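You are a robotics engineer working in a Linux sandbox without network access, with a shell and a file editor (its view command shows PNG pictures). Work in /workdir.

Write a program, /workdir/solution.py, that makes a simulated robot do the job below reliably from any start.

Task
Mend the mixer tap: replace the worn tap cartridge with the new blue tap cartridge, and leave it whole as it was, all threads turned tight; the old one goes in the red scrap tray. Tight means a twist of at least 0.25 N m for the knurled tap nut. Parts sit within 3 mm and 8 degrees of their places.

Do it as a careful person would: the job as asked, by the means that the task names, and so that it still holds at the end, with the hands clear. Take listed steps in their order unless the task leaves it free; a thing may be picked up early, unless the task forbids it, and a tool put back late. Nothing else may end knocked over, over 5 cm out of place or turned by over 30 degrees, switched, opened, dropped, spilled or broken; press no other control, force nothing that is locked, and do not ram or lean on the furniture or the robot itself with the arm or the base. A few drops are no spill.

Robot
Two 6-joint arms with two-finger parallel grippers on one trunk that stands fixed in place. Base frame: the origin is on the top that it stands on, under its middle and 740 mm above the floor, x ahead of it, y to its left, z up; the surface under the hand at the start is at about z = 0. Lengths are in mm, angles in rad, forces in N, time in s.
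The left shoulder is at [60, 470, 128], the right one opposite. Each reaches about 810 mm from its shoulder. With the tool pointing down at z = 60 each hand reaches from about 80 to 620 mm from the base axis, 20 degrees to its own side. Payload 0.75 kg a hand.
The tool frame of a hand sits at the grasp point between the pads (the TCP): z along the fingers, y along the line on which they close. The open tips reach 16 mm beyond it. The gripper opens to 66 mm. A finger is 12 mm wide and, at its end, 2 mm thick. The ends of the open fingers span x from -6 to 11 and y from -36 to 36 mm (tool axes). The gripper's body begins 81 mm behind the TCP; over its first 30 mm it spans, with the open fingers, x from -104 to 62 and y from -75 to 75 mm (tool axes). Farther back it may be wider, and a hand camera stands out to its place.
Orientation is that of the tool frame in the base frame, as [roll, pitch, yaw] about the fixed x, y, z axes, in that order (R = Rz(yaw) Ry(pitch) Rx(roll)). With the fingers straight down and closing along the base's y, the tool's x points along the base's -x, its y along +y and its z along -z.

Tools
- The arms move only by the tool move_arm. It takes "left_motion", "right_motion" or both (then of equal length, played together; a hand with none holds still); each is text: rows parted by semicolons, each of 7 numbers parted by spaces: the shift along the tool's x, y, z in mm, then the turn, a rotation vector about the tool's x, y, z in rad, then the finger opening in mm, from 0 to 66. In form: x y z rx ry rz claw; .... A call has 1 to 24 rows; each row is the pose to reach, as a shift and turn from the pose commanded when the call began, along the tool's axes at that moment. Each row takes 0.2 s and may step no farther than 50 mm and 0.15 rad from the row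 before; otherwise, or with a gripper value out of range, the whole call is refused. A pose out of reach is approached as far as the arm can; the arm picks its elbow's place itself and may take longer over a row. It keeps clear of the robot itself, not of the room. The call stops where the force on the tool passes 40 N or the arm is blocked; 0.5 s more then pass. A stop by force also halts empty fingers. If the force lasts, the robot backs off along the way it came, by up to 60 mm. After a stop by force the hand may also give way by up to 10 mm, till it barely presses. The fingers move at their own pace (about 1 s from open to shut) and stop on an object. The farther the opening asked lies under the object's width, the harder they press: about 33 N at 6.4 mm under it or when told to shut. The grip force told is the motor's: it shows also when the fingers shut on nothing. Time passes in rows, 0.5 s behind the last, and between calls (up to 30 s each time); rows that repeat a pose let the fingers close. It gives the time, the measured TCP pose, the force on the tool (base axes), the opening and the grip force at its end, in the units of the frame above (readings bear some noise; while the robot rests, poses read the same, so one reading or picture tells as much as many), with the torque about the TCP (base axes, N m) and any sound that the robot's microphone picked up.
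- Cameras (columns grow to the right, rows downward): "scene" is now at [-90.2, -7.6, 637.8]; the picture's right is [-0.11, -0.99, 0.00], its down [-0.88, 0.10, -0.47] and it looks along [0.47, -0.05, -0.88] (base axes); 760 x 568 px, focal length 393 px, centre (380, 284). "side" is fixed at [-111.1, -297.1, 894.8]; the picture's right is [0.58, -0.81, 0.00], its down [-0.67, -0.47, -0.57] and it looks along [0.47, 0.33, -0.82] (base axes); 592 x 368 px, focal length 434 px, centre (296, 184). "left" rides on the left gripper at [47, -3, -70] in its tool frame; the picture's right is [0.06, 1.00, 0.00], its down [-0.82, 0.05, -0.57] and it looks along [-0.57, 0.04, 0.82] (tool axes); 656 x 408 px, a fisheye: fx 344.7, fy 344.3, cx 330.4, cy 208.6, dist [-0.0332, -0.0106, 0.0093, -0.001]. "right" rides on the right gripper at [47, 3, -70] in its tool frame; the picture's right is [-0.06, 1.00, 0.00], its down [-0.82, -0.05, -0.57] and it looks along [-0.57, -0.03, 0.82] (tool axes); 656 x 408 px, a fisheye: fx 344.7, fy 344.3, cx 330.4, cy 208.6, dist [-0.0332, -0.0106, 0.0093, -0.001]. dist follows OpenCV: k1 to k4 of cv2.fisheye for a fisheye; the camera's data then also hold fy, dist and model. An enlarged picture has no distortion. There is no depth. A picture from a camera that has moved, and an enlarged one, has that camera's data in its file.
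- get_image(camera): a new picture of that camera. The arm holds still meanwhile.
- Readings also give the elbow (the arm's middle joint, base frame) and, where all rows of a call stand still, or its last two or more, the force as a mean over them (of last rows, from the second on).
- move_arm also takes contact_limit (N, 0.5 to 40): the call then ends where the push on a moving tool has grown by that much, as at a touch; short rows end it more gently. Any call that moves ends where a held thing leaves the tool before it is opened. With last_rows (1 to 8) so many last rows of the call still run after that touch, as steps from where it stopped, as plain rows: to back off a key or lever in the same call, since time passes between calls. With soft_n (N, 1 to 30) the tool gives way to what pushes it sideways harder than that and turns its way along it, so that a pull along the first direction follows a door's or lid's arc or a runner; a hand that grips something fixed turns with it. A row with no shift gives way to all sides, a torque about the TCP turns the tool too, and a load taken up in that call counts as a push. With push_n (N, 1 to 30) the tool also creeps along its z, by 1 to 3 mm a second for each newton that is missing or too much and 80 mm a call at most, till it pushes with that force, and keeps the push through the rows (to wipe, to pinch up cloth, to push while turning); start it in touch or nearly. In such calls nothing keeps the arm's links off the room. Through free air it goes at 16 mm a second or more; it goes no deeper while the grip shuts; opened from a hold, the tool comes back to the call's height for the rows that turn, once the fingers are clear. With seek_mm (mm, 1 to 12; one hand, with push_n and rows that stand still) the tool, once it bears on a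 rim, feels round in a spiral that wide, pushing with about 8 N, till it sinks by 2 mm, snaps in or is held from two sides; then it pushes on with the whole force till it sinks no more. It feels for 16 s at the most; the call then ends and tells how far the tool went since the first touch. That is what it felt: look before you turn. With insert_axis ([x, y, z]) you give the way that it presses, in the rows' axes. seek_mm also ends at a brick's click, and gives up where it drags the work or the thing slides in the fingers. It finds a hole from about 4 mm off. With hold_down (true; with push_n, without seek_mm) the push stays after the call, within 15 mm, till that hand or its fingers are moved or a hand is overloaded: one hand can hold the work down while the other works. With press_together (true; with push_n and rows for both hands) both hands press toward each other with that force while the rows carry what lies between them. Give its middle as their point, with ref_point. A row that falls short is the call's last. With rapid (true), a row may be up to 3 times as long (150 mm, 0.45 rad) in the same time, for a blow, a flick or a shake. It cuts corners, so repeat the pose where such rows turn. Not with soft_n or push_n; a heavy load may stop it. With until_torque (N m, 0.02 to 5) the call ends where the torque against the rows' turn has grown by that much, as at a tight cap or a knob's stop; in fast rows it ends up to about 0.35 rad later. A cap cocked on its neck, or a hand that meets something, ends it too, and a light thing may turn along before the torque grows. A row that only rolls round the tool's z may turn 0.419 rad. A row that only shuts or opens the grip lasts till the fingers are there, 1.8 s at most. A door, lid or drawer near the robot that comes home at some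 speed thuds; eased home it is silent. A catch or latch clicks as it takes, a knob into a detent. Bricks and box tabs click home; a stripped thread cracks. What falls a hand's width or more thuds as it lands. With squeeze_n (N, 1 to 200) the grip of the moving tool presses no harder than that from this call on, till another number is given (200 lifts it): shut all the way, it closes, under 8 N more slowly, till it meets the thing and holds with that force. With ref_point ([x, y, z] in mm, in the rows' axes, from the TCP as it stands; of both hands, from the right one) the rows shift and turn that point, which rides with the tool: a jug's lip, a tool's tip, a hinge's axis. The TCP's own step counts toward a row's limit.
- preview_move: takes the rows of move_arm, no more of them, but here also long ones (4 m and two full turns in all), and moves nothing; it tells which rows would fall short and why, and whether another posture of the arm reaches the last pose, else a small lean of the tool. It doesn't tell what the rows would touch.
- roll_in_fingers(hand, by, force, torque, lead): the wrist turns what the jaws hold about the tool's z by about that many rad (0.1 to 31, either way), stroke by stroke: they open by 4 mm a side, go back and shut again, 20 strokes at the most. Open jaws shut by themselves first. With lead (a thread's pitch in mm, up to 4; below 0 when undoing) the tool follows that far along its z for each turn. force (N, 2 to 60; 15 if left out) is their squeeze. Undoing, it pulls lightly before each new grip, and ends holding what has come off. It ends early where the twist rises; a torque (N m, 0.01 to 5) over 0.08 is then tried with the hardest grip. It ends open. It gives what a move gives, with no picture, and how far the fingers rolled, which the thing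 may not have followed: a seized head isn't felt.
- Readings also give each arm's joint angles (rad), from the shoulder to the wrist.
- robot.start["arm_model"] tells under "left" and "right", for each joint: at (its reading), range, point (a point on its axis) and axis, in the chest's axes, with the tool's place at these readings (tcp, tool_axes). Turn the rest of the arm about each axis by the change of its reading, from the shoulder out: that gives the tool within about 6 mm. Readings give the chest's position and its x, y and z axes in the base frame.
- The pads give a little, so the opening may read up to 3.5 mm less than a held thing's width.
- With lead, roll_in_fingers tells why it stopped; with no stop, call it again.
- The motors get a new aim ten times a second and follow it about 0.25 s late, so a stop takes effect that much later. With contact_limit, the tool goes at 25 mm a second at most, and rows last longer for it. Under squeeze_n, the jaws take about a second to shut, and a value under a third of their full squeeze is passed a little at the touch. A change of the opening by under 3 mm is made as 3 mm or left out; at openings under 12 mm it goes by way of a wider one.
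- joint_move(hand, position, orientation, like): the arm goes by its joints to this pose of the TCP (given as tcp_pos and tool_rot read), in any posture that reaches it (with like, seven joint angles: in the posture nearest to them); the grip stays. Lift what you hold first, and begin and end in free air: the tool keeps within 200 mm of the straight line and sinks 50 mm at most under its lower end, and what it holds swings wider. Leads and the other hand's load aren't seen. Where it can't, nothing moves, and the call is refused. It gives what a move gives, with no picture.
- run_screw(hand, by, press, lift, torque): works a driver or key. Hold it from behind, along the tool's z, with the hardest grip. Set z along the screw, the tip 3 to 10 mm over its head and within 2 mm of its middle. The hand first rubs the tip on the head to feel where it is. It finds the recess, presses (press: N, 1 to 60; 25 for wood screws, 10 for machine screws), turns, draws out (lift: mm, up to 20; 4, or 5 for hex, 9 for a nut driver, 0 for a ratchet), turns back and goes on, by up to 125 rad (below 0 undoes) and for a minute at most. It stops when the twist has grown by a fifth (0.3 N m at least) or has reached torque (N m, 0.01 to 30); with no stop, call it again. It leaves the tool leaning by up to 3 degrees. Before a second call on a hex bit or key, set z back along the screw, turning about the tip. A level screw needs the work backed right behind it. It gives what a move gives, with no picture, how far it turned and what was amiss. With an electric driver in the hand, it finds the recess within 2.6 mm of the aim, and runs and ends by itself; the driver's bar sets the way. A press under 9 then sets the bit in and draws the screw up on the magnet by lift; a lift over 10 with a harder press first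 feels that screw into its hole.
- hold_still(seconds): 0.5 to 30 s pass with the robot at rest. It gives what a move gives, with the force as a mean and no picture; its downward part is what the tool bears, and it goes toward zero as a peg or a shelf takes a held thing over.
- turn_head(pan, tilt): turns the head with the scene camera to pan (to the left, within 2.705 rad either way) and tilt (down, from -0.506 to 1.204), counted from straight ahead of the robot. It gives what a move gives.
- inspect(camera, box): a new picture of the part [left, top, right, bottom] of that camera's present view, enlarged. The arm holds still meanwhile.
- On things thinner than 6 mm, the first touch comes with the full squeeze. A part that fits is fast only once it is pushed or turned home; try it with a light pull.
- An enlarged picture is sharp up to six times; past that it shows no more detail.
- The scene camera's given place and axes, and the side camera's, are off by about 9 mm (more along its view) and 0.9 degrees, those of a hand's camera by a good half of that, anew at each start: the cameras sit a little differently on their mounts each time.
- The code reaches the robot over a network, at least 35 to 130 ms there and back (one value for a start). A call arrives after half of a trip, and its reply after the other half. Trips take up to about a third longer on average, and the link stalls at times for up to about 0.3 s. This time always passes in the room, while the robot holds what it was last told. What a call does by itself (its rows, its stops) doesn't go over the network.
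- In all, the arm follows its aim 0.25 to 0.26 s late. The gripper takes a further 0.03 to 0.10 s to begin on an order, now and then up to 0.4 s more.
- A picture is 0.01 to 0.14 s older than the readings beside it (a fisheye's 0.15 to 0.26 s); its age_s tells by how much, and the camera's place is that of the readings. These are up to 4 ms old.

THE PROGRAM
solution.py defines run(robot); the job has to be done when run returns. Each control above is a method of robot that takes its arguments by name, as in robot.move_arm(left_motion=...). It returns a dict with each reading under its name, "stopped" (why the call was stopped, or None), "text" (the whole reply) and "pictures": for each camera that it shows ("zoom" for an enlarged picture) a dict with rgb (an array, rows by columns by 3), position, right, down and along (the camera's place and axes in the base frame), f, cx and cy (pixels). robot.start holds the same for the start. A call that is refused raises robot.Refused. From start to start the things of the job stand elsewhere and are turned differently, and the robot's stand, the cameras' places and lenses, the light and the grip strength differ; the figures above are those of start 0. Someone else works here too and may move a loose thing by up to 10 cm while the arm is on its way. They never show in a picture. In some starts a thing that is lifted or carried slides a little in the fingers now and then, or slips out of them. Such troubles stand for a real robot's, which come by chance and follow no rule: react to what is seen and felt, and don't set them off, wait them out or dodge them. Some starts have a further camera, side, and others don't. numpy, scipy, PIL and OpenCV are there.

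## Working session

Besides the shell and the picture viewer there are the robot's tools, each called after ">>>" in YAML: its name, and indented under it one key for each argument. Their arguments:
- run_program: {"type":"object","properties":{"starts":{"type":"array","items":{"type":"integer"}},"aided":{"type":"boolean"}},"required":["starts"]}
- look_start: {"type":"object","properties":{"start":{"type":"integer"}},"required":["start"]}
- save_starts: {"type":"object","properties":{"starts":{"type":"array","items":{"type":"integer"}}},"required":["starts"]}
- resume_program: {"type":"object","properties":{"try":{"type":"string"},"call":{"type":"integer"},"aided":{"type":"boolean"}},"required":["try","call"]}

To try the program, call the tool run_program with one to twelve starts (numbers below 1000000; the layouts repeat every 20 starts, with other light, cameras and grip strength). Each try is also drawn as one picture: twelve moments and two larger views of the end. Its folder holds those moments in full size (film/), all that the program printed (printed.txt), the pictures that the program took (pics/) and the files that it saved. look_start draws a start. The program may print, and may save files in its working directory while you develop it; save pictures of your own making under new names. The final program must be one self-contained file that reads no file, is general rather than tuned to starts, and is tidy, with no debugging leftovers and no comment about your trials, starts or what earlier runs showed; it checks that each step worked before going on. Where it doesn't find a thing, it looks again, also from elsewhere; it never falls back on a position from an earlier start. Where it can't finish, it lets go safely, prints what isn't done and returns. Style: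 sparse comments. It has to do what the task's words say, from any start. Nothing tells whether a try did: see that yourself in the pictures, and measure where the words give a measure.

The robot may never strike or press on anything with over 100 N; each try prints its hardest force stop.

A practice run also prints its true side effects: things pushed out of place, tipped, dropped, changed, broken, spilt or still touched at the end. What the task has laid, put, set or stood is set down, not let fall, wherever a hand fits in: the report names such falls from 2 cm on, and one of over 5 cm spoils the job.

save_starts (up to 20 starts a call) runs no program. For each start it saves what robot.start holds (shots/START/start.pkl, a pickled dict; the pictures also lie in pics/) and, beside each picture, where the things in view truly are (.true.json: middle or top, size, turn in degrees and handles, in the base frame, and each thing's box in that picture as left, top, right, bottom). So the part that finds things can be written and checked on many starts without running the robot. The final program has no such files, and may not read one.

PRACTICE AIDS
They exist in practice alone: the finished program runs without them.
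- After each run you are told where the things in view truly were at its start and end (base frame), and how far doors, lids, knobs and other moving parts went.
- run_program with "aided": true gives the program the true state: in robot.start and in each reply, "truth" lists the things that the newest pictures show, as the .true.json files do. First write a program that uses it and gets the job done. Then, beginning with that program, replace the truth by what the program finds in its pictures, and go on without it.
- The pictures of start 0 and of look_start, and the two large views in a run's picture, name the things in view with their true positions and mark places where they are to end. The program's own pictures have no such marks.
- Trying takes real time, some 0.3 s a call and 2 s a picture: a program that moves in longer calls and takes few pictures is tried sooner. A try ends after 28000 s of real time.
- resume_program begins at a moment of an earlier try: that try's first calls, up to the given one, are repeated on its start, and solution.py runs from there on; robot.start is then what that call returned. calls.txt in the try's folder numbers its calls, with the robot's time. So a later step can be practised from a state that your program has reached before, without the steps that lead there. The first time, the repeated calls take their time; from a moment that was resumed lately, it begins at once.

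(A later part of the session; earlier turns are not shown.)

```bash
cd /workdir && for s in 349 355; do echo == $s; grep -n "^[A-Z]\|^!\|search\|grasp\|spot \|  down\|heard\|stopped\|on table" runs/055_start$s/log.txt | cut -c1-260; done
```

```text
== 349
30:search blue cartridge [ 233.78 -177.15   20.  ] 0.02 0.76 0.18 [239.9 -180.8 0.0 | 0.0 0.0 169.8] 
34:TAKE OFF lever
46:  #40 t=47.2 r 2 [ 0.  0.  0.  0.  0.  0. 20.]  p=[261.9, -51.4, 182.9] w=31.3 g=32.9 F=[2.1, 5.9, -0.5] T=[-0.02, -0.01, -0.01] heard: pop
54:   spot [156.0 -184.0 0.0 | 0.0 0.0 0.9] 102.07391636597755
64:   down [157.1 -183.7 0.5 | -0.2 0.2 0.8] 
67:TAKE OFF dome
88:   spot [328.0 -260.0 0.0 | 0.0 0.0 0.9] 138.94277207594342
98:   down [328.8 -260.0 1.4 | 0.0 -0.1 0.6] 
101:TAKE OFF ring
122:   spot [232.0 -268.0 0.0 | 0.0 0.0 0.9] 141.14470424466683
132:   down [233.4 -267.3 0.9 | -0.2 -0.1 0.7] 
135:TAKE OFF nut
182:   spot [420.0 -308.0 0.0 | 0.0 0.0 0.9] 189.50519842715983
192:   down [420.0 -307.6 4.1 | 0.0 0.1 0.9] 
195:SCRAP worn cartridge
216:   spot [128.0 60.0 0.0 | 0.0 0.0 0.9] 352.24124489551804
225:   down [128.7 61.3 -2.8 | 0.1 -0.4 0.6] 
231:   grasp left [0.0 0.0 0.0 | 0.0 0.0 0.0] 0 0 30
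235:   on table worn cartridge [137.2 61.6 -1.3 | -2.0 -1.6 -5.5] 0.81 
241:   on table worn cartridge [131.2 62.3 -0.0 | -0.4 -0.3 -0.0] 0.81 
247:   on table worn cartridge [131.3 62.2 -0.1 | -0.5 -0.2 -0.2] 0.77 
264:   down [208.1 299.2 3.8 | -0.0 0.2 0.7] 
268:   on table worn cartridge [207.5 299.1 3.7 | -0.3 -0.1 0.2] 0.84 
270:PUT ON blue cartridge
273:   grasp right [0.0 0.0 0.0 | 0.0 0.0 0.0] 0 0 30
277:   on table blue cartridge [235.5 -185.0 0.2 | 1.2 0.8 168.8] 0.69 
284:   on table blue cartridge [235.3 -182.3 0.3 | 2.0 0.7 170.6] 0.85 
290:   on table blue cartridge [235.9 -182.0 0.1 | 2.2 0.9 169.5] 0.86 
324:! stuck [1.0 1.0 22.1 | -0.7 -1.4 0.2]
358:PUT ON nut
361:   grasp right [0.0 0.0 0.0 | 0.0 0.0 0.0] 0 0 65.0
365:   on table nut [419.6 -307.9 1.0 | -0.1 -0.7 0.9] 0.69 
371:   on table nut [419.6 -307.9 2.1 | 0.1 -0.7 0.9] 0.8 
377:   on table nut [419.9 -308.8 1.8 | -0.1 -0.7 0.9] 0.87 
436:  #334 t=421.3 r 21 [ 0.   0.   0.   0.   0.   2.7 40. ] {'until_torque': 0.2} p=[259.9, -50.9, 133.0] w=47.8 g=26.5 F=[-0.9, -2.2, -0.2] T=[0.26, -0.24, -0.39] stopped in row 18 (right hand): the torque grew by the amount asked; the commanded pose is now 
437:   turned 19.27 [0.5 0.5 135.1 | -0.3 -0.2 97.5] [ 0.26 -0.24 -0.39] stopped in row 18 (right hand): the torque grew by the amount asked; the commanded pose is now the measured one
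452:PUT ON ring
455:   grasp right [0.0 0.0 0.0 | 0.0 0.0 0.0] 0 0 45.0
459:   on table ring [232.0 -267.1 0.9 | 0.0 -0.1 0.7] 0.75 
465:   on table ring [233.0 -267.0 1.0 | -0.2 -0.1 0.7] 0.87 
471:   on table ring [233.3 -267.5 1.2 | -0.5 -0.1 0.7] 0.89 
504:! stuck [0.5 0.8 7.6 | -0.5 -0.6 -0.3]
524:  #396 t=483.7 r 6 [ 0.  0.  0.  0.  0.  0. 19.] {'push_n': 4, 'insert_axis': array([0.12, 0.06, 0.99]), 'seek_mm': 3} p=[261.6, -51.2, 159.2] w=28.1 g=31.0 F=[-0.4, -2.4, -0.2] T=[0.1, -0.08, 0.02] the right tool went since the first touch: [-0.4, -0.9, -
538:PUT ON dome
541:   grasp right [0.0 0.0 0.0 | 0.0 0.0 0.0] 0 0 66
544:   on table dome [328.0 -258.1 2.3 | 0.3 -0.5 0.6] 0.79 
550:   on table dome [328.7 -259.0 1.8 | 0.2 -0.6 0.6] 0.73 
556:   on table dome [328.3 -259.9 1.4 | 0.2 -0.4 0.6] 0.76 
609:PUT ON lever
612:   grasp right [0.0 0.0 0.0 | -0.0 0.0 0.0] 0 0 46.0
615:   on table lever [156.5 -184.6 -0.5 | -0.4 0.3 0.7] 0.67 
621:   on table lever [157.0 -184.7 0.0 | -0.2 0.7 0.2] 0.6 
627:   on table lever [157.7 -184.7 0.1 | -0.3 0.8 0.4] 0.57 
652:  #490 t=574.2 r 6 [ 0.  0.  0.  0.  0.  0. 20.] {'push_n': 18, 'insert_axis': array([0.14, 0.06, 0.99])} p=[262.8, -50.8, 182.6] w=31.3 g=32.5 F=[0.5, -1.7, 20.0] T=[-0.49, 0.28, -0.1] heard: snap
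== 355
30:search blue cartridge [ 177.47 -224.79   20.  ] 0.02 0.80 0.18 [182.6 -228.8 0.0 | 0.0 0.0 148.7] 
34:TAKE OFF lever
48:  #42 t=46.5 r 7 [ -0.9    0.48 -27.2    0.    -0.     0.    20.  ]  p=[198.2, -93.3, 200.5] w=31.2 g=29.8 F=[-1.5, -2.9, -3.4] T=[0.12, -0.11, 0.03] heard: pop
55:   spot [96.0 -236.0 0.0 | 0.0 0.0 0.0] 139.79484718241093
66:   down [96.3 -233.4 -0.4 | 0.2 -0.5 0.1] 
69:TAKE OFF dome
90:   spot [32.0 -160.0 0.0 | 0.0 0.0 0.0] 186.03200748172077
100:   down [30.9 -159.4 -0.6 | 0.0 0.1 0.2] 
103:TAKE OFF ring
129:   spot [336.0 -480.0 0.0 | 0.0 0.0 0.0] 247.76227291004056
139:   down [335.9 -479.3 1.0 | -0.2 0.0 0.2] 
142:TAKE OFF nut
192:   spot [224.0 -328.0 0.0 | 0.0 0.0 0.0] 280.98640609577933
202:   down [224.4 -328.3 1.2 | -0.2 0.2 -0.2] 
205:SCRAP worn cartridge
228:   spot [132.0 56.0 0.0 | 0.0 0.0 0.0] 325.46397059109665
238:   down [133.1 59.2 -2.9 | -0.2 -0.7 -0.1] 
244:   grasp left [0.0 0.0 0.0 | 0.0 0.0 0.0] 0 0 30
247:   on table worn cartridge [136.6 60.3 0.8 | -1.4 -0.1 0.3] 0.74 
252:   on table worn cartridge [133.8 60.2 -0.3 | -0.4 -0.4 0.0] 0.8 
257:   on table worn cartridge [134.2 60.1 -1.2 | -0.5 -0.4 -0.1] 0.74 
275:   down [159.6 247.2 4.0 | -0.2 -0.2 0.4] 
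279:   on table worn cartridge [159.0 246.3 4.9 | -0.3 0.0 -0.2] 0.79 
281:PUT ON blue cartridge
284:   grasp right [0.0 0.0 0.0 | 0.0 0.0 0.0] 0 0 30
288:   on table blue cartridge [178.9 -232.1 2.3 | 0.3 0.9 149.0] 0.74 
296:   on table blue cartridge [178.9 -230.5 -0.0 | 0.8 0.9 149.3] 0.87 
302:   on table blue cartridge [178.9 -229.6 -0.1 | 0.9 0.8 149.0] 0.83 
307:  #247 t=303.1 r 18 [ -32.82  -96.7  -131.44    0.02   -0.04    1.98    0.  ]  p=[188.5, -171.8, 213.3] w=0.0 g=22.7 F=[0.3, -0.1, -0.3] T=[0.03, 0.04, 0.02] heard: thud | stopped in row 11 (right hand): the held thing left the tool; the commanded pose is 
308:! RECOVER blue cartridge the blue cartridge slipped out of the fingers [-10.6 -78.4 214.3 | -0.4 -0.5 -93.2]
321:search blue cartridge [ 149.43 -207.22   20.  ] 0.02 0.13 0.27 [168.9 -197.0 0.0 | 0.0 0.0 -146.8] 
322:search blue cartridge [ 149.43 -207.22   20.  ] 0.15 0.06 0.38 [162.8 -189.6 11.8 | 4.1 -16.9 -144.1] 
324:search blue cartridge [  81.8  -258.34   20.  ] 0.02 0.00 0.00 [76.5 -225.8 0.0 | 0.0 0.0 -155.3] 
326:search blue cartridge [  34.4  -119.68   20.  ] 0.02 0.00 0.00 [25.8 -133.4 0.0 | 0.0 0.0 146.7] 
328:search blue cartridge [  -6.1  -167.14   20.  ] 0.02 0.00 0.00 [3.6 -157.8 0.0 | 0.0 0.0 60.8] 
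330:search blue cartridge [138.38 224.73  20.  ] 0.02 0.00 0.00 [136.1 231.7 4.0 | 0.0 0.0 -156.5] 
332:search blue cartridge [ 149.43 -207.22   20.  ] 0.02 0.15 0.29 [168.3 -197.2 0.0 | 0.0 0.0 -147.1] 
333:search blue cartridge [ 149.43 -207.22   20.  ] 0.15 0.05 0.36 [164.1 -188.8 12.1 | 4.3 -16.6 -144.3] 
335:search blue cartridge [233.71 259.47  20.  ] 0.02 0.00 0.00 [221.1 271.8 4.0 | 0.0 0.0 -126.2] 
337:search blue cartridge [ 95.51 279.26  20.  ] 0.02 0.00 0.00 [108.0 283.9 4.0 | 0.0 0.0 46.6] 
342:search blue cartridge [ 196.1  -153.96   20.  ] 0.02 0.00 0.00 [170.9 -145.2 18.0 | 0.0 0.0 91.7] 
343:search blue cartridge [ 196.1  -153.96   20.  ] 0.15 -0.05 -0.05 [205.2 -147.9 7.6 | 2.5 -6.4 109.7] 
345:search blue cartridge [ 196.32 -211.31   20.  ] 0.02 0.06 0.21 [136.6 -219.1 0.0 | 0.0 0.0 34.5] 
347:search blue cartridge [ 148.73 -208.47   20.  ] 0.02 0.13 0.29 [167.3 -198.3 0.0 | 0.0 0.0 -146.9] 
348:search blue cartridge [ 148.73 -208.47   20.  ] 0.15 0.05 0.32 [164.8 -189.6 12.1 | 0.5 -13.7 -142.5] 
350:search blue cartridge [ 127.19 -202.27   20.  ] 0.02 0.14 0.34 [166.8 -198.6 0.0 | 0.0 0.0 -147.4] 
351:search blue cartridge [ 127.19 -202.27   20.  ] 0.15 0.07 0.35 [163.5 -190.6 10.3 | 2.1 -15.9 -142.0] 
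353:search blue cartridge [  84.55 -257.55   20.  ] 0.02 0.00 0.00 [86.3 -213.3 0.0 | 0.0 0.0 32.4] 
355:search blue cartridge [ 148.73 -208.47   20.  ] 0.02 0.13 0.34 [167.0 -198.4 0.0 | 0.0 0.0 -147.1] 
356:search blue cartridge [ 148.73 -208.47   20.  ] 0.15 0.07 0.31 [164.8 -189.6 12.1 | 0.6 -13.7 -142.5] 
358:search blue cartridge [183.48 150.22  20.  ] 0.02 0.00 0.00 [194.7 162.0 0.0 | 0.0 0.0 92.0] 
360:search blue cartridge [ 94.67 230.43  20.  ] 0.02 0.00 0.00 [102.4 210.3 4.0 | 0.0 0.0 -168.7] 
362:search blue cartridge [234.36 238.7   20.  ] 0.02 0.00 0.00 [234.1 249.4 0.0 | 0.0 0.0 -57.0] 
364:search blue cartridge [234.03 265.24  20.  ] 0.02 0.00 0.00 [194.8 272.4 4.0 | 0.0 0.0 -54.9] 
369:search blue cartridge [ 150.95 -205.19   20.  ] 0.02 0.12 0.36 [169.7 -195.1 0.0 | 0.0 0.0 -147.7] 
370:search blue cartridge [ 150.95 -205.19   20.  ] 0.15 0.11 0.35 [166.6 -186.6 12.1 | 3.5 -17.9 -144.1] 
372:search blue cartridge [ 119.56 -201.58   20.  ] 0.02 0.13 0.33 [170.2 -194.9 0.0 | 0.0 0.0 -147.4] 
373:search blue cartridge [ 119.56 -201.58   20.  ] 0.15 0.10 0.37 [167.0 -186.5 11.6 | 2.6 -19.4 -143.2] 
375:search blue cartridge [  78.98 -258.93   20.  ] 0.02 0.00 0.00 [79.8 -225.6 0.0 | 0.0 0.0 44.0] 
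377:search blue cartridge [  32.61 -119.95   20.  ] 0.02 0.00 0.00 [23.9 -135.1 0.0 | 0.0 0.0 73.5] 
379:search blue cartridge [  -7.76 -161.18   20.  ] 0.02 0.00 0.00 [2.2 -157.3 0.0 | 0.0 0.0 73.2] 
381:search blue cartridge [ 150.95 -205.19   20.  ] 0.02 0.15 0.34 [169.8 -195.1 0.0 | 0.0 0.0 -147.7] 
382:search blue cartridge [ 150.95 -205.19   20.  ] 0.15 0.06 0.33 [166.5 -186.5 12.2 | 3.7 -18.2 -144.1] 
384:search blue cartridge [120.21 152.99  20.  ] 0.02 0.00 0.00 [104.3 161.0 4.0 | 0.0 0.0 -149.3] 
386:search blue cartridge [ 355.32 -470.96   20.  ] 0.02 0.00 0.00 [326.2 -454.4 0.0 | 0.0 0.0 46.3] 
390:search blue cartridge [ 146.91 -206.85   20.  ] 0.04 0.26 0.48 [162.3 -198.2 0.0 | 0.0 0.0 -153.0] 
391:search blue cartridge [ 146.91 -206.85   20.  ] 0.15 0.28 0.38 [167.7 -191.8 11.7 | -4.5 -14.4 -152.0] 
399:   grasp right [42.5 0.0 -48.5 | -57.3 0.0 0.0] 1 1 46.0
404:   on table blue cartridge [163.1 -201.4 3.5 | 0.1 0.8 -153.8] 0.47 
410:   on table blue cartridge [165.0 -201.2 3.0 | -1.2 -0.1 -154.2] 0.42 
416:   on table blue cartridge [163.3 -201.1 1.2 | 0.2 0.7 -154.4] 0.36 
425:   spot [328.0 -564.0 0.0 | 0.0 0.0 0.0] 289.88848781777807
436:   down [329.3 -564.3 -0.2 | -0.3 0.2 -0.2] 
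444:search blue cartridge [ 355.48 -551.37   20.  ] 0.02 0.10 0.40 [340.4 -557.0 0.0 | 0.0 0.0 -1.0] 
446:search blue cartridge [ 179.19 -209.83   20.  ] 0.02 0.00 0.00 [172.0 -191.9 0.0 | 0.0 0.0 18.3] 
448:search blue cartridge [  80.31 -258.26   20.  ] 0.02 0.00 0.00 [89.8 -226.7 0.0 | 0.0 0.0 97.6] 
450:search blue cartridge [  88.8  -197.06   20.  ] 0.02 0.00 0.00 [82.1 -196.7 0.0 | 0.0 0.0 143.5] 
452:search blue cartridge [  -6.65 -165.81   20.  ] 0.02 0.00 0.00 [2.8 -155.4 0.0 | 0.0 0.0 54.9] 
454:search blue cartridge [ 355.48 -551.37   20.  ] 0.02 0.12 0.42 [340.5 -557.1 0.0 | 0.0 0.0 -0.7] 
456:search blue cartridge [233.61 263.97  20.  ] 0.02 0.00 0.00 [224.6 273.1 4.0 | 0.0 0.0 124.2] 
458:search blue cartridge [ 96.25 281.54  20.  ] 0.02 0.00 0.00 [103.2 275.3 4.0 | 0.0 0.0 -126.0] 
460:search blue cartridge [203.75 308.27  20.  ] 0.02 0.00 0.00 [202.9 278.9 4.0 | 0.0 0.0 142.1] 
465:search blue cartridge [ 352.69 -548.7    20.  ] 0.02 0.08 0.33 [336.0 -554.0 0.0 | 0.0 0.0 -1.4] 
467:search blue cartridge [ 166.37 -244.23   20.  ] 0.02 0.00 0.00 [169.6 -207.0 0.0 | 0.0 0.0 110.0] 
469:search blue cartridge [ 179.15 -207.63   20.  ] 0.02 0.00 0.00 [191.2 -181.4 0.0 | 0.0 0.0 174.1] 
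470:search blue cartridge [ 179.15 -207.63   20.  ] 0.15 -0.05 -0.05 [177.9 -153.8 25.5 | 0.0 -24.9 112.0] 
472:search blue cartridge [  80.49 -257.29   20.  ] 0.02 0.00 0.00 [95.8 -227.0 0.0 | 0.0 0.0 83.7] 
474:search blue cartridge [ 196.11 -153.95   20.  ] 0.02 0.00 0.00 [170.9 -145.2 18.0 | 0.0 0.0 91.7] 
475:search blue cartridge [ 196.11 -153.95   20.  ] 0.15 -0.05 -0.05 [208.7 -147.7 7.6 | -0.4 -6.5 113.1] 
477:search blue cartridge [ 352.69 -548.7    20.  ] 0.02 0.08 0.34 [337.3 -555.5 0.0 | 0.0 0.0 -1.3] 
479:search blue cartridge [ 94.79 174.48  20.  ] 0.02 0.00 0.00 [104.1 159.4 0.0 | 0.0 0.0 -166.9] 
481:search blue cartridge [234.08 214.71  20.  ] 0.02 0.00 0.00 [232.0 174.8 0.0 | 0.0 0.0 -46.0] 
483:search blue cartridge [234.1 257.1  20. ] 0.02 0.00 0.00 [233.6 270.2 0.0 | 0.0 0.0 -51.9] 
485:search blue cartridge [ 94.83 234.1   20.  ] 0.02 0.00 0.00 [104.3 221.7 4.0 | 0.0 0.0 -77.7] 
490:search blue cartridge [ 358.95 -552.43   20.  ] 0.02 0.14 0.51 [342.9 -556.8 0.0 | 0.0 0.0 -0.5] 
497:   grasp right [-8.4 0.0 -40.9 | -39.9 0.0 0.0] 1 0 46.0
501:   on table blue cartridge [325.7 -559.9 0.4 | -1.0 9.0 0.3] 0.59 
506:   on table blue cartridge [325.5 -562.7 1.5 | -0.2 17.0 0.6] 0.58 
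517:   on table blue cartridge [326.7 -565.8 2.8 | -0.1 26.2 0.3] 0.53 
521:  #384 t=671.3 r 1 [-4.2  -1.77  0.91 -0.01 -0.01  0.02 46.  ]  p=[376.8, -550.1, 19.6] w=45.6 g=0.1 F=[0.1, -0.3, 4.6] T=[0.17, -0.11, -0.05] stopped in row 1 (right hand): the force on the tool passed its limit at 44 N (the readings are from after the st
529:search blue cartridge [ 355.74 -551.25   20.  ] 0.02 0.10 0.28 [340.6 -557.2 0.0 | 0.0 0.0 -1.1] 
531:search blue cartridge [ 180.25 -209.     20.  ] 0.02 0.00 0.00 [172.1 -191.1 0.0 | 0.0 0.0 -158.4] 
532:search blue cartridge [ 180.25 -209.     20.  ] 0.15 -0.05 -0.05 [164.9 -163.6 22.2 | 0.0 -24.9 140.5] 
534:search blue cartridge [  80.31 -258.14   20.  ] 0.02 0.00 0.00 [76.4 -225.4 0.0 | 0.0 0.0 65.9] 
536:search blue cartridge [  89.23 -197.62   20.  ] 0.02 0.00 0.00 [87.5 -194.3 0.0 | 0.0 0.0 155.0] 
538:search blue cartridge [  -6.83 -164.33   20.  ] 0.02 0.00 0.00 [3.5 -154.7 0.0 | 0.0 0.0 -48.4] 
540:search blue cartridge [ 355.74 -551.25   20.  ] 0.02 0.12 0.27 [340.6 -557.3 0.0 | 0.0 0.0 -1.3] 
542:search blue cartridge [112.75 151.46  20.  ] 0.02 0.00 0.00 [103.2 159.2 4.0 | 0.0 0.0 -150.2] 
544:search blue cartridge [233.65 256.8   20.  ] 0.02 0.00 0.00 [224.1 273.4 4.0 | 0.0 0.0 130.1] 
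546:search blue cartridge [154.48 309.24  20.  ] 0.02 0.00 0.00 [125.4 309.6 0.0 | 0.0 0.0 -149.7] 
551:search blue cartridge [ 352.57 -548.62   20.  ] 0.02 0.08 0.24 [336.1 -554.2 0.0 | 0.0 0.0 -1.2] 
553:search blue cartridge [ 175.54 -218.36   20.  ] 0.02 0.00 0.00 [172.0 -201.0 0.0 | 0.0 0.0 -158.4] 
555:search blue cartridge [  82.67 -258.24   20.  ] 0.02 0.00 0.00 [89.0 -218.3 0.0 | 0.0 0.0 45.7] 
557:search blue cartridge [ 197.75 -153.89   20.  ] 0.02 0.00 0.00 [174.6 -148.3 18.0 | 0.0 0.0 27.7] 
558:search blue cartridge [ 197.75 -153.89   20.  ] 0.15 -0.05 -0.05 [164.1 -132.3 11.0 | -0.5 -12.8 -131.8] 
560:search blue cartridge [  86.79 -199.5    20.  ] 0.02 0.00 0.00 [84.5 -207.4 0.0 | 0.0 0.0 8.1] 
562:search blue cartridge [ 352.57 -548.62   20.  ] 0.02 0.07 0.26 [336.2 -554.3 0.0 | 0.0 0.0 -1.2] 
564:search blue cartridge [234.25 205.61  20.  ] 0.02 0.00 0.00 [221.0 170.8 4.0 | 0.0 0.0 -76.4] 
566:search blue cartridge [234.23 251.86  20.  ] 0.02 0.00 0.00 [235.6 245.0 0.0 | 0.0 0.0 -171.1] 
571:search blue cartridge [ 358.71 -552.21   20.  ] 0.02 0.14 0.38 [342.9 -556.7 0.0 | 0.0 0.0 -0.7] 
573:search blue cartridge [ 169.16 -244.64   20.  ] 0.02 0.00 0.00 [171.8 -209.5 0.0 | 0.0 0.0 110.0] 
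575:search blue cartridge [ 184.06 -202.78   20.  ] 0.02 0.00 0.00 [169.3 -193.6 0.0 | 0.0 0.0 174.1] 
576:search blue cartridge [ 184.06 -202.78   20.  ] 0.15 -0.05 -0.05 [160.8 -178.4 11.8 | 0.0 -12.5 138.2] 
578:search blue cartridge [  77.89 -258.69   20.  ] 0.02 0.00 0.00 [76.5 -225.8 0.0 | 0.0 0.0 57.4] 
580:search blue cartridge [  67.32 -202.72   20.  ] 0.02 0.00 0.00 [74.8 -225.5 0.0 | 0.0 0.0 -17.1] 
582:search blue cartridge [ 358.71 -552.21   20.  ] 0.02 0.15 0.39 [342.9 -556.6 0.0 | 0.0 0.0 -0.8] 
584:search blue cartridge [133.68 152.02  20.  ] 0.02 0.00 0.00 [102.6 159.4 0.0 | 0.0 0.0 126.4] 
587:search blue cartridge [ 348.09 -550.03   20.  ] 0.04 0.21 0.41 [330.5 -553.6 0.0 | 0.0 0.0 0.9] 
594:search blue cartridge [ 345.96 -549.32   20.  ] 0.04 -0.01 0.25 [308.3 -535.6 0.0 | 0.0 0.0 -33.7] 
595:search blue cartridge [  72.79 -213.92   20.  ] 0.04 -0.01 -0.01 [70.9 -227.5 0.0 | 0.0 0.0 -147.6] 
599:search blue cartridge [136.03 165.38  20.  ] 0.04 -0.01 -0.01 [119.5 165.6 4.0 | 0.0 0.0 -65.9] 
600:search blue cartridge [235.21 217.63  20.  ] 0.04 -0.01 -0.01 [196.9 183.3 4.0 | 0.0 0.0 173.6] 
609:   grasp right [-31.4 -0.0 -17.3 | 39.9 0.0 -0.0] 1 0 46.0
613:   on table blue cartridge [326.8 -556.2 1.6 | -1.1 -7.4 0.0] 0.61 
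619:   on table blue cartridge [327.3 -557.6 2.2 | -1.0 -3.2 1.1] 0.61 
625:   on table blue cartridge [326.6 -557.0 2.8 | 0.2 -3.2 1.0] 0.66 
634:   spot [288.0 -616.0 0.0 | 0.0 0.0 45.0] 314.9176476934001
643:   down [289.7 -614.9 2.9 | -0.6 -0.3 44.8] 
652:search blue cartridge [ 297.7  -610.85   20.  ] 0.02 0.71 0.34 [302.0 -616.3 0.0 | 0.0 0.0 96.2] 
658:   grasp right [0.0 0.0 0.0 | 0.0 0.0 0.0] 0 0 30
662:   on table blue cartridge [284.4 -616.2 3.6 | 1.0 -0.0 91.0] 0.58 
670:   grasp right [0.0 0.0 0.0 | 0.0 0.0 0.0] 0 0 30
674:   on table blue cartridge [290.0 -613.4 4.6 | -0.6 -0.7 -90.0] 0.73 
682:   on table blue cartridge [288.3 -614.4 1.6 | -0.4 0.0 -89.1] 0.79 
688:   on table blue cartridge [288.3 -614.5 1.2 | -0.5 0.2 -89.5] 0.78 
729:PUT ON nut
732:   grasp right [0.0 0.0 0.0 | 0.0 0.0 0.0] 0 0 65.0
736:   on table nut [223.6 -328.3 0.6 | 0.1 0.2 -0.2] 0.71 
742:   on table nut [224.4 -327.4 0.8 | 0.2 -0.2 -0.2] 0.75 
748:   on table nut [224.3 -328.2 1.2 | 0.1 -0.1 -0.2] 0.83 
809:  #588 t=1057.9 r 21 [ 0.   0.   0.   0.   0.   2.7 40. ] {'until_torque': 0.2} p=[197.1, -92.1, 133.2] w=47.7 g=24.2 F=[-1.3, 0.5, 0.0] T=[0.02, -0.21, -0.34] stopped in row 17 (right hand): the torque grew by the amount asked; the commanded pose is now t
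810:   turned 19.12 [-0.2 1.3 134.3 | -0.0 -0.1 106.4] [ 0.02 -0.21 -0.34] stopped in row 17 (right hand): the torque grew by the amount asked; the commanded pose is now the measured one
826:PUT ON ring
829:   grasp right [0.0 0.0 0.0 | 0.0 0.0 0.0] 0 0 45.0
833:   on table ring [335.2 -478.3 2.4 | 0.0 -0.3 0.2] 0.75 
839:   on table ring [335.3 -478.5 1.3 | 0.1 -0.3 0.2] 0.85 
847:   on table ring [335.5 -478.7 2.0 | 0.2 -0.6 0.2] 0.88 
890:! stuck [0.8 0.7 7.3 | -0.5 -0.3 0.1]
920:PUT ON dome
923:   grasp right [0.0 0.0 0.0 | 0.0 0.0 0.0] 0 0 66
927:   on table dome [29.9 -159.1 -0.5 | 0.0 0.1 0.2] 0.79 
933:   on table dome [30.5 -159.5 -0.7 | -0.0 0.2 0.2] 0.72 
939:   on table dome [30.3 -160.0 -0.6 | -0.1 0.2 0.2] 0.74 
988:PUT ON lever
991:   grasp right [0.0 0.0 0.0 | -0.0 0.0 0.0] 0 0 46.0
995:   on table lever [94.1 -233.0 0.5 | 0.0 0.3 -0.9] 0.65 
1001:   on table lever [94.8 -232.8 -0.3 | 1.7 0.3 -1.1] 0.52 
1008:   on table lever [94.8 -233.2 0.1 | 1.7 0.6 -1.5] 0.63 
1027:  #746 t=1215.8 r 6 [ 0.  0.  0.  0.  0.  0. 20.] {'push_n': 18, 'insert_axis': array([ 0.04, -0.02,  1.  ])} p=[199.3, -93.1, 182.2] w=31.4 g=30.4 F=[-0.6, -4.2, 18.9] T=[-0.48, 0.23, -0.02] heard: snap
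```

```bash
cd /workdir && cat src/d_shape.py | sed -n 1,120p; cat dev/sheet.py; grep -n "turn_head" runs/054_start355/calls.txt; ls runs/054_start355/pics | grep png | tr '\n' ' '
```

```text
# ---------------------------------------------------------------- the parts' shapes

class Shape:
    """A turned profile of (radius, z) corners, and bars between two ends of (x, half width, low z, high z)."""

    def __init__(self, profile=(), bars=(), dots=(), marks=()):
        self.profile = np.reshape(profile, (-1, 2)).astype(float)
        self.bars = np.reshape(bars, (-1, 2, 4)).astype(float)
        self.solid = np.zeros((900, 400), np.uint8)
        if len(profile):
            cv2.fillPoly(self.solid, [np.round(self.profile * 10).astype(np.int32)], 1)
            self.solid = cv2.erode(self.solid, np.ones((3, 3)), borderType=cv2.BORDER_REFLECT)
            self.solid[:2] = 0
        lines = [self.line(a, b) for a, b in zip(marks, np.roll(marks, 1, 0))]
        for r, *middle in [(r, 0, 0, z) for r, z in self.profile if r > 0] + list(dots):
            a = np.linspace(0, 2 * np.pi, int(3 * r + 12), endpoint=False)
            radial = np.stack([np.cos(a), np.sin(a), 0 * a], 1)
            lines.append(np.c_[r * radial + middle, np.cross(UP, radial)])
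        for bar in self.bars:
            a, b = np.array([[[x, w, low], [x, w, high], [x, -w, high], [x, -w, low]] for x, w, low, high in bar])
            for k in range(4):
                lines += [self.line(a[k], b[k]), self.line(a[k - 1], a[k]), self.line(b[k - 1], b[k])]
        self.lines = np.vstack(lines)
        self.place(np.eye(4))

    def place(self, frame):
        self.frame, self.points = frame, apply(frame, self.lines[:, :3])
        self.height, self.radius = self.points[:, 2].max(), norm(self.points[:, :2], axis=1).max()
        self.middle = 0.8 * self.height * UP
        self.size = norm(self.points - self.middle, axis=1).max()

    def resting(self, tipped):
        other = copy.copy(self)
        other.place(shift(z=-apply(tipped, self.points)[:, 2].min()) @ tipped)
        return other

    @staticmethod
    def line(a, b):
        count = max(1, int(norm(b - a) / 1.5))
        t = (np.arange(count)[:, None] + 0.5) / count
        return np.c_[a + t * (b - a), np.tile(unit(b - a), (count, 1))]

    def contains(self, points):
        r, z = np.hypot(points[..., 0], points[..., 1]), points[..., 2]
        out = self.solid[np.clip(z * 10 + 0.5, 0, 899).astype(int), np.clip(r * 10 + 0.5, 0, 399).astype(int)] > 0
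        for a, b in self.bars:
            t = (points[..., 0] - a[0]) / (b[0] - a[0])
            w, low, high = (a[k] + t * (b[k] - a[k]) for k in (1, 2, 3))
            out |= (abs(t - 0.5) < 0.499) & (abs(points[..., 1]) < w - 0.05) & (z > low + 0.05) & (z < high - 0.05)
        return out

    def edges(self, eye):
        lines, eye = [self.lines], apply(inv(self.frame), eye)
        for (r, z), (r2, z2) in zip(self.profile, self.profile[1:]):
            if 0 < r == r2 < norm(eye[:2]) and z2 > z + 3:
                for side in (-1, 1):
                    p = turn(side * np.arccos(r / norm(eye[:2])) * UP) @ (r * unit(eye * [1, 1, 0]))
                    lines.append(self.line(p + z * UP, p + z2 * UP))
        lines = np.vstack(lines)
        rays = lines[:, None, :3] + unit(eye - lines[:, None, :3]) * np.arange(0.4, 100, 0.8)[:, None]
        lines = lines[~self.contains(rays).any(1)]
        across = unit(lines[:, :3] - eye) @ np.linalg.svd(eye[None])[2][1:].T * norm(eye)
        lines = lines[np.sort(np.unique(np.round(across / 1.8), axis=0, return_index=True)[1])]
        return apply(self.frame, lines[:, :3]), lines[:, 3:] @ self.frame[:3, :3].T


def crossings(view, T, P, D):
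    uv = view.pix(apply(T, P))
    d = view.pix(apply(T, P + 0.2 * D)) - uv
    return uv, np.stack([d[:, 1], -d[:, 0]], 1) / np.maximum(norm(d, axis=1, keepdims=True), 1e-6)


def slope(image, uv, n, step):
    return norm(sample(image, uv + step * n) - sample(image, uv - step * n), axis=-1)


def best_guess(view, shape, guesses, blur):
    """Of poses that differ little, the one whose edges fall best on the picture's, and its score."""
    guesses = inv(view.T) @ np.array(guesses)
    P, D = shape.edges(inv(guesses[len(guesses) // 2])[:3, 3])
    P, D = P[::1 + len(P) // 150], D[::1 + len(P) // 150]
    image, scores = cv2.GaussianBlur(view.log, (0, 0), blur), []
    for batch in np.array_split(guesses, 1 + len(guesses) // 1000):
        R, t = batch[:, :3, :3].transpose(0, 2, 1), batch[:, None, :3, 3]
        uv, ahead = view.pix(P @ R + t), view.pix((P + 0.2 * D) @ R + t)
        d = unit(ahead - uv + 1e-9)
        across, along = (np.minimum(slope(image, uv, n, blur), 0.3) for n in (d[..., ::-1] * [1, -1], d))
        scores += list(((across - along) * view.shows(uv) * sample(view.fresh, uv)).mean(1))
    return view.T @ guesses[np.argmax(scores)], max(scores)


def fit_shape(view, shape, guess, prior, spread, reaches=(5, 3, 2, 1.5)):
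    """Refines a pose on the picture's edges. spread: how far it may differ from the prior, in its own axes."""
    X = guess
    for reach in reaches:
        T = inv(view.T) @ X
        P, D = shape.edges(inv(T)[:3, 3])
        uv, n = crossings(view, T, P, D)
        steps = np.arange(-reach - 1.5, reach + 1.6, 0.5)
        v = profiles(view.log, uv, n, steps)
        rise = norm(v[:, 4:] - v[:, :-4], axis=-1)
        before, here, after = rise[:, :-2], rise[:, 1:-1], rise[:, 2:]
        merit = (here >= before) * (here > after) * np.minimum(here, 0.4) * np.exp(-(steps[3:-3] / reach) ** 2)
        i, k = np.arange(len(P)), merit.argmax(1)
        part = (after - before)[i, k] / np.maximum(2 * here - before - after, 1e-6)[i, k]
        seen = uv + (steps[3:-3][k] + 0.25 * np.clip(part, -1, 1))[:, None] * n
        shown = view.shows(uv, 5)
        ok = shown & (merit[i, k] > 0) & (here[i, k] > 0.09) & (sample(view.fresh, uv[None])[0] > 0.5)

        def residuals(x):
            E = inv(prior) @ X @ nudge(x)
            off = np.r_[E[:3, 3], rotvec(E[:3, :3])] / spread
            return np.r_[((view.pix(apply(T @ nudge(x), P)) - seen) * n).sum(1)[ok], off * (1 + abs(off))]

        fit = solve(residuals, soft=0.5)
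        X = X @ nudge(fit.x)
    return X, (abs(fit.fun[:-6]) < 0.8).sum() / max(shown.sum(), 40)


def around(T, centre, span, step):
import sys,glob,os
from PIL import Image, ImageDraw
d,out=sys.argv[1],sys.argv[2]; ns=[int(a) for a in sys.argv[3:]]
W,H,C=260,260,6
S=Image.new('RGB',(W*C,H*((len(ns)+C-1)//C)))
for i,n in enumerate(ns):
    f=glob.glob(f'{d}/pics/{n:03d}_*.png')
    if not f: continue
    im=Image.open(f[0]).convert('RGB'); im.thumbnail((W,H)); ImageDraw.Draw(im).text((3,3),str(n),fill='yellow'); S.paste(im,(W*(i%C),H*(i//C)))
S.save(out)
5:5 5.2 s turn_head
12:12 16.7 s turn_head
15:15 19.0 s turn_head
18:18 21.7 s turn_head
21:21 24.7 s turn_head
24:24 27.4 s turn_head
28:28 35.0 s turn_head
113:113 135.5 s turn_head
117:117 139.2 s turn_head
196:196 248.8 s turn_head
200:200 253.4 s turn_head
568:568 682.6 s turn_head
573:573 709.1 s turn_head
600:600 738.5 s turn_head
605:605 764.3 s turn_head
632:632 793.7 s turn_head
638:638 847.7 s turn_head
000_left.png 000_right.png 000_scene.png 000_side.png 002_zoom.png 004_zoom.png 008_scene.png 009_zoom.png 011_zoom.png 016_scene.png 019_scene.png 022_scene.png 025_scene.png 028_scene.png 029_zoom.png 033_scene.png 036_zoom.png 042_zoom.png 050_zoom.png 053_scene.png 055_zoom.png 070_zoom.png 076_zoom.png 085_zoom.png 087_scene.png 089_zoom.png 103_zoom.png 108_zoom.png 122_zoom.png 124_scene.png 133_scene.png 134_zoom.png 137_scene.png 142_zoom.png 148_zoom.png 153_zoom.png 157_zoom.png 158_scene.png 160_zoom.png 173_zoom.png 178_zoom.png 215_zoom.png 217_scene.png 226_scene.png 227_zoom.png 230_scene.png 235_zoom.png 240_zoom.png 246_zoom.png 250_zoom.png 251_scene.png 253_zoom.png 265_zoom.png 270_zoom.png 276_zoom.png 279_scene.png 281_zoom.png 295_zoom.png 300_zoom.png 306_zoom.png 311_zoom.png 313_zoom.png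 315_zoom.png 324_zoom.png 332_zoom.png 337_zoom.png 343_zoom.png 350_zoom.png 353_zoom.png 358_zoom.png 368_zoom.png 370_zoom.png 373_zoom.png 380_zoom.png 382_zoom.png 388_zoom.png 398_zoom.png 404_zoom.png 409_zoom.png 414_zoom.png 419_zoom.png 422_zoom.png 425_zoom.png 440_zoom.png 445_zoom.png 478_zoom.png 484_zoom.png 489_zoom.png 494_zoom.png 497_zoom.png 499_zoom.png 511_zoom.png 521_zoom.png 523_zoom.png 528_zoom.png 534_zoom.png 539_zoom.png 544_zoom.png 550_zoom.png 555_zoom.png 558_zoom.png 560_zoom.png 571_zoom.png 580_zoom.png 586_zoom.png 591_zoom.png 596_zoom.png 601_zoom.png 607_zoom.png 616_scene.png 617_zoom.png 618_zoom.png 621_scene.png 626_zoom.png 631_zoom.png 636_zoom.png 648_scene.png 649_zoom.png 650_zoom.png 653_scene.png 658_zoom.png 663_zoom.png 668_zoom.png 672_zoom.png 680_scene.png 681_zoom.png 682_zoom.png 683_zoom.png 687_scene.png 693_zoom.png 698_zoom.png 702_zoom.png 706_zoom.png 707_scene.png 711_zoom.png 724_zoom.png 729_zoom.png 734_zoom.png 738_zoom.png 739_scene.png 742_zoom.png 756_zoom.png 760_zoom.png 765_zoom.png 770_zoom.png 771_scene.png 774_zoom.png 787_zoom.png 792_zoom.png 797_zoom.png 801_zoom.png 803_zoom.png 810_zoom.png 819_zoom.png 821_zoom.png 825_zoom.png 836_zoom.png 841_zoom.png 
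```

```bash
cd /workdir && python dev/sheet.py runs/054_start355 /tmp/s.png 122 124 133 134 142 148 153 215 217 227 235 246 596 601 607 617 618 626 631 636 649 650 658 663 668 672 681 693 698 702 706 711 724 729 734 738 && ls runs/054_start349/pics | grep png | tr '\n' ' '
```

```text
000_left.png 000_right.png 000_scene.png 000_side.png 002_zoom.png 005_zoom.png 008_scene.png 009_zoom.png 012_zoom.png 017_scene.png 020_scene.png 023_scene.png 026_scene.png 029_scene.png 030_zoom.png 034_scene.png 037_zoom.png 042_zoom.png 053_zoom.png 056_scene.png 058_zoom.png 072_zoom.png 078_zoom.png 086_zoom.png 088_scene.png 090_zoom.png 104_zoom.png 109_zoom.png 116_zoom.png 119_scene.png 121_zoom.png 135_zoom.png 141_zoom.png 177_zoom.png 179_scene.png 181_zoom.png 193_zoom.png 197_zoom.png 204_zoom.png 206_scene.png 208_zoom.png 223_zoom.png 229_zoom.png 234_zoom.png 237_zoom.png 239_zoom.png 242_zoom.png 251_zoom.png 258_zoom.png 263_zoom.png 268_zoom.png 275_zoom.png 278_zoom.png 286_zoom.png 291_zoom.png 296_zoom.png 300_zoom.png 305_zoom.png 311_zoom.png 314_zoom.png 316_zoom.png 324_zoom.png 332_zoom.png 366_zoom.png 371_zoom.png 376_zoom.png 385_zoom.png 394_zoom.png 396_zoom.png 405_zoom.png 410_zoom.png 416_zoom.png 420_zoom.png 426_scene.png 427_zoom.png 428_zoom.png 431_scene.png 436_zoom.png 441_zoom.png 446_zoom.png 449_zoom.png 451_zoom.png 464_zoom.png 472_zoom.png 477_zoom.png 481_zoom.png 487_zoom.png 492_zoom.png 500_zoom.png 502_zoom.png 508_zoom.png 514_zoom.png 520_zoom.png 
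```

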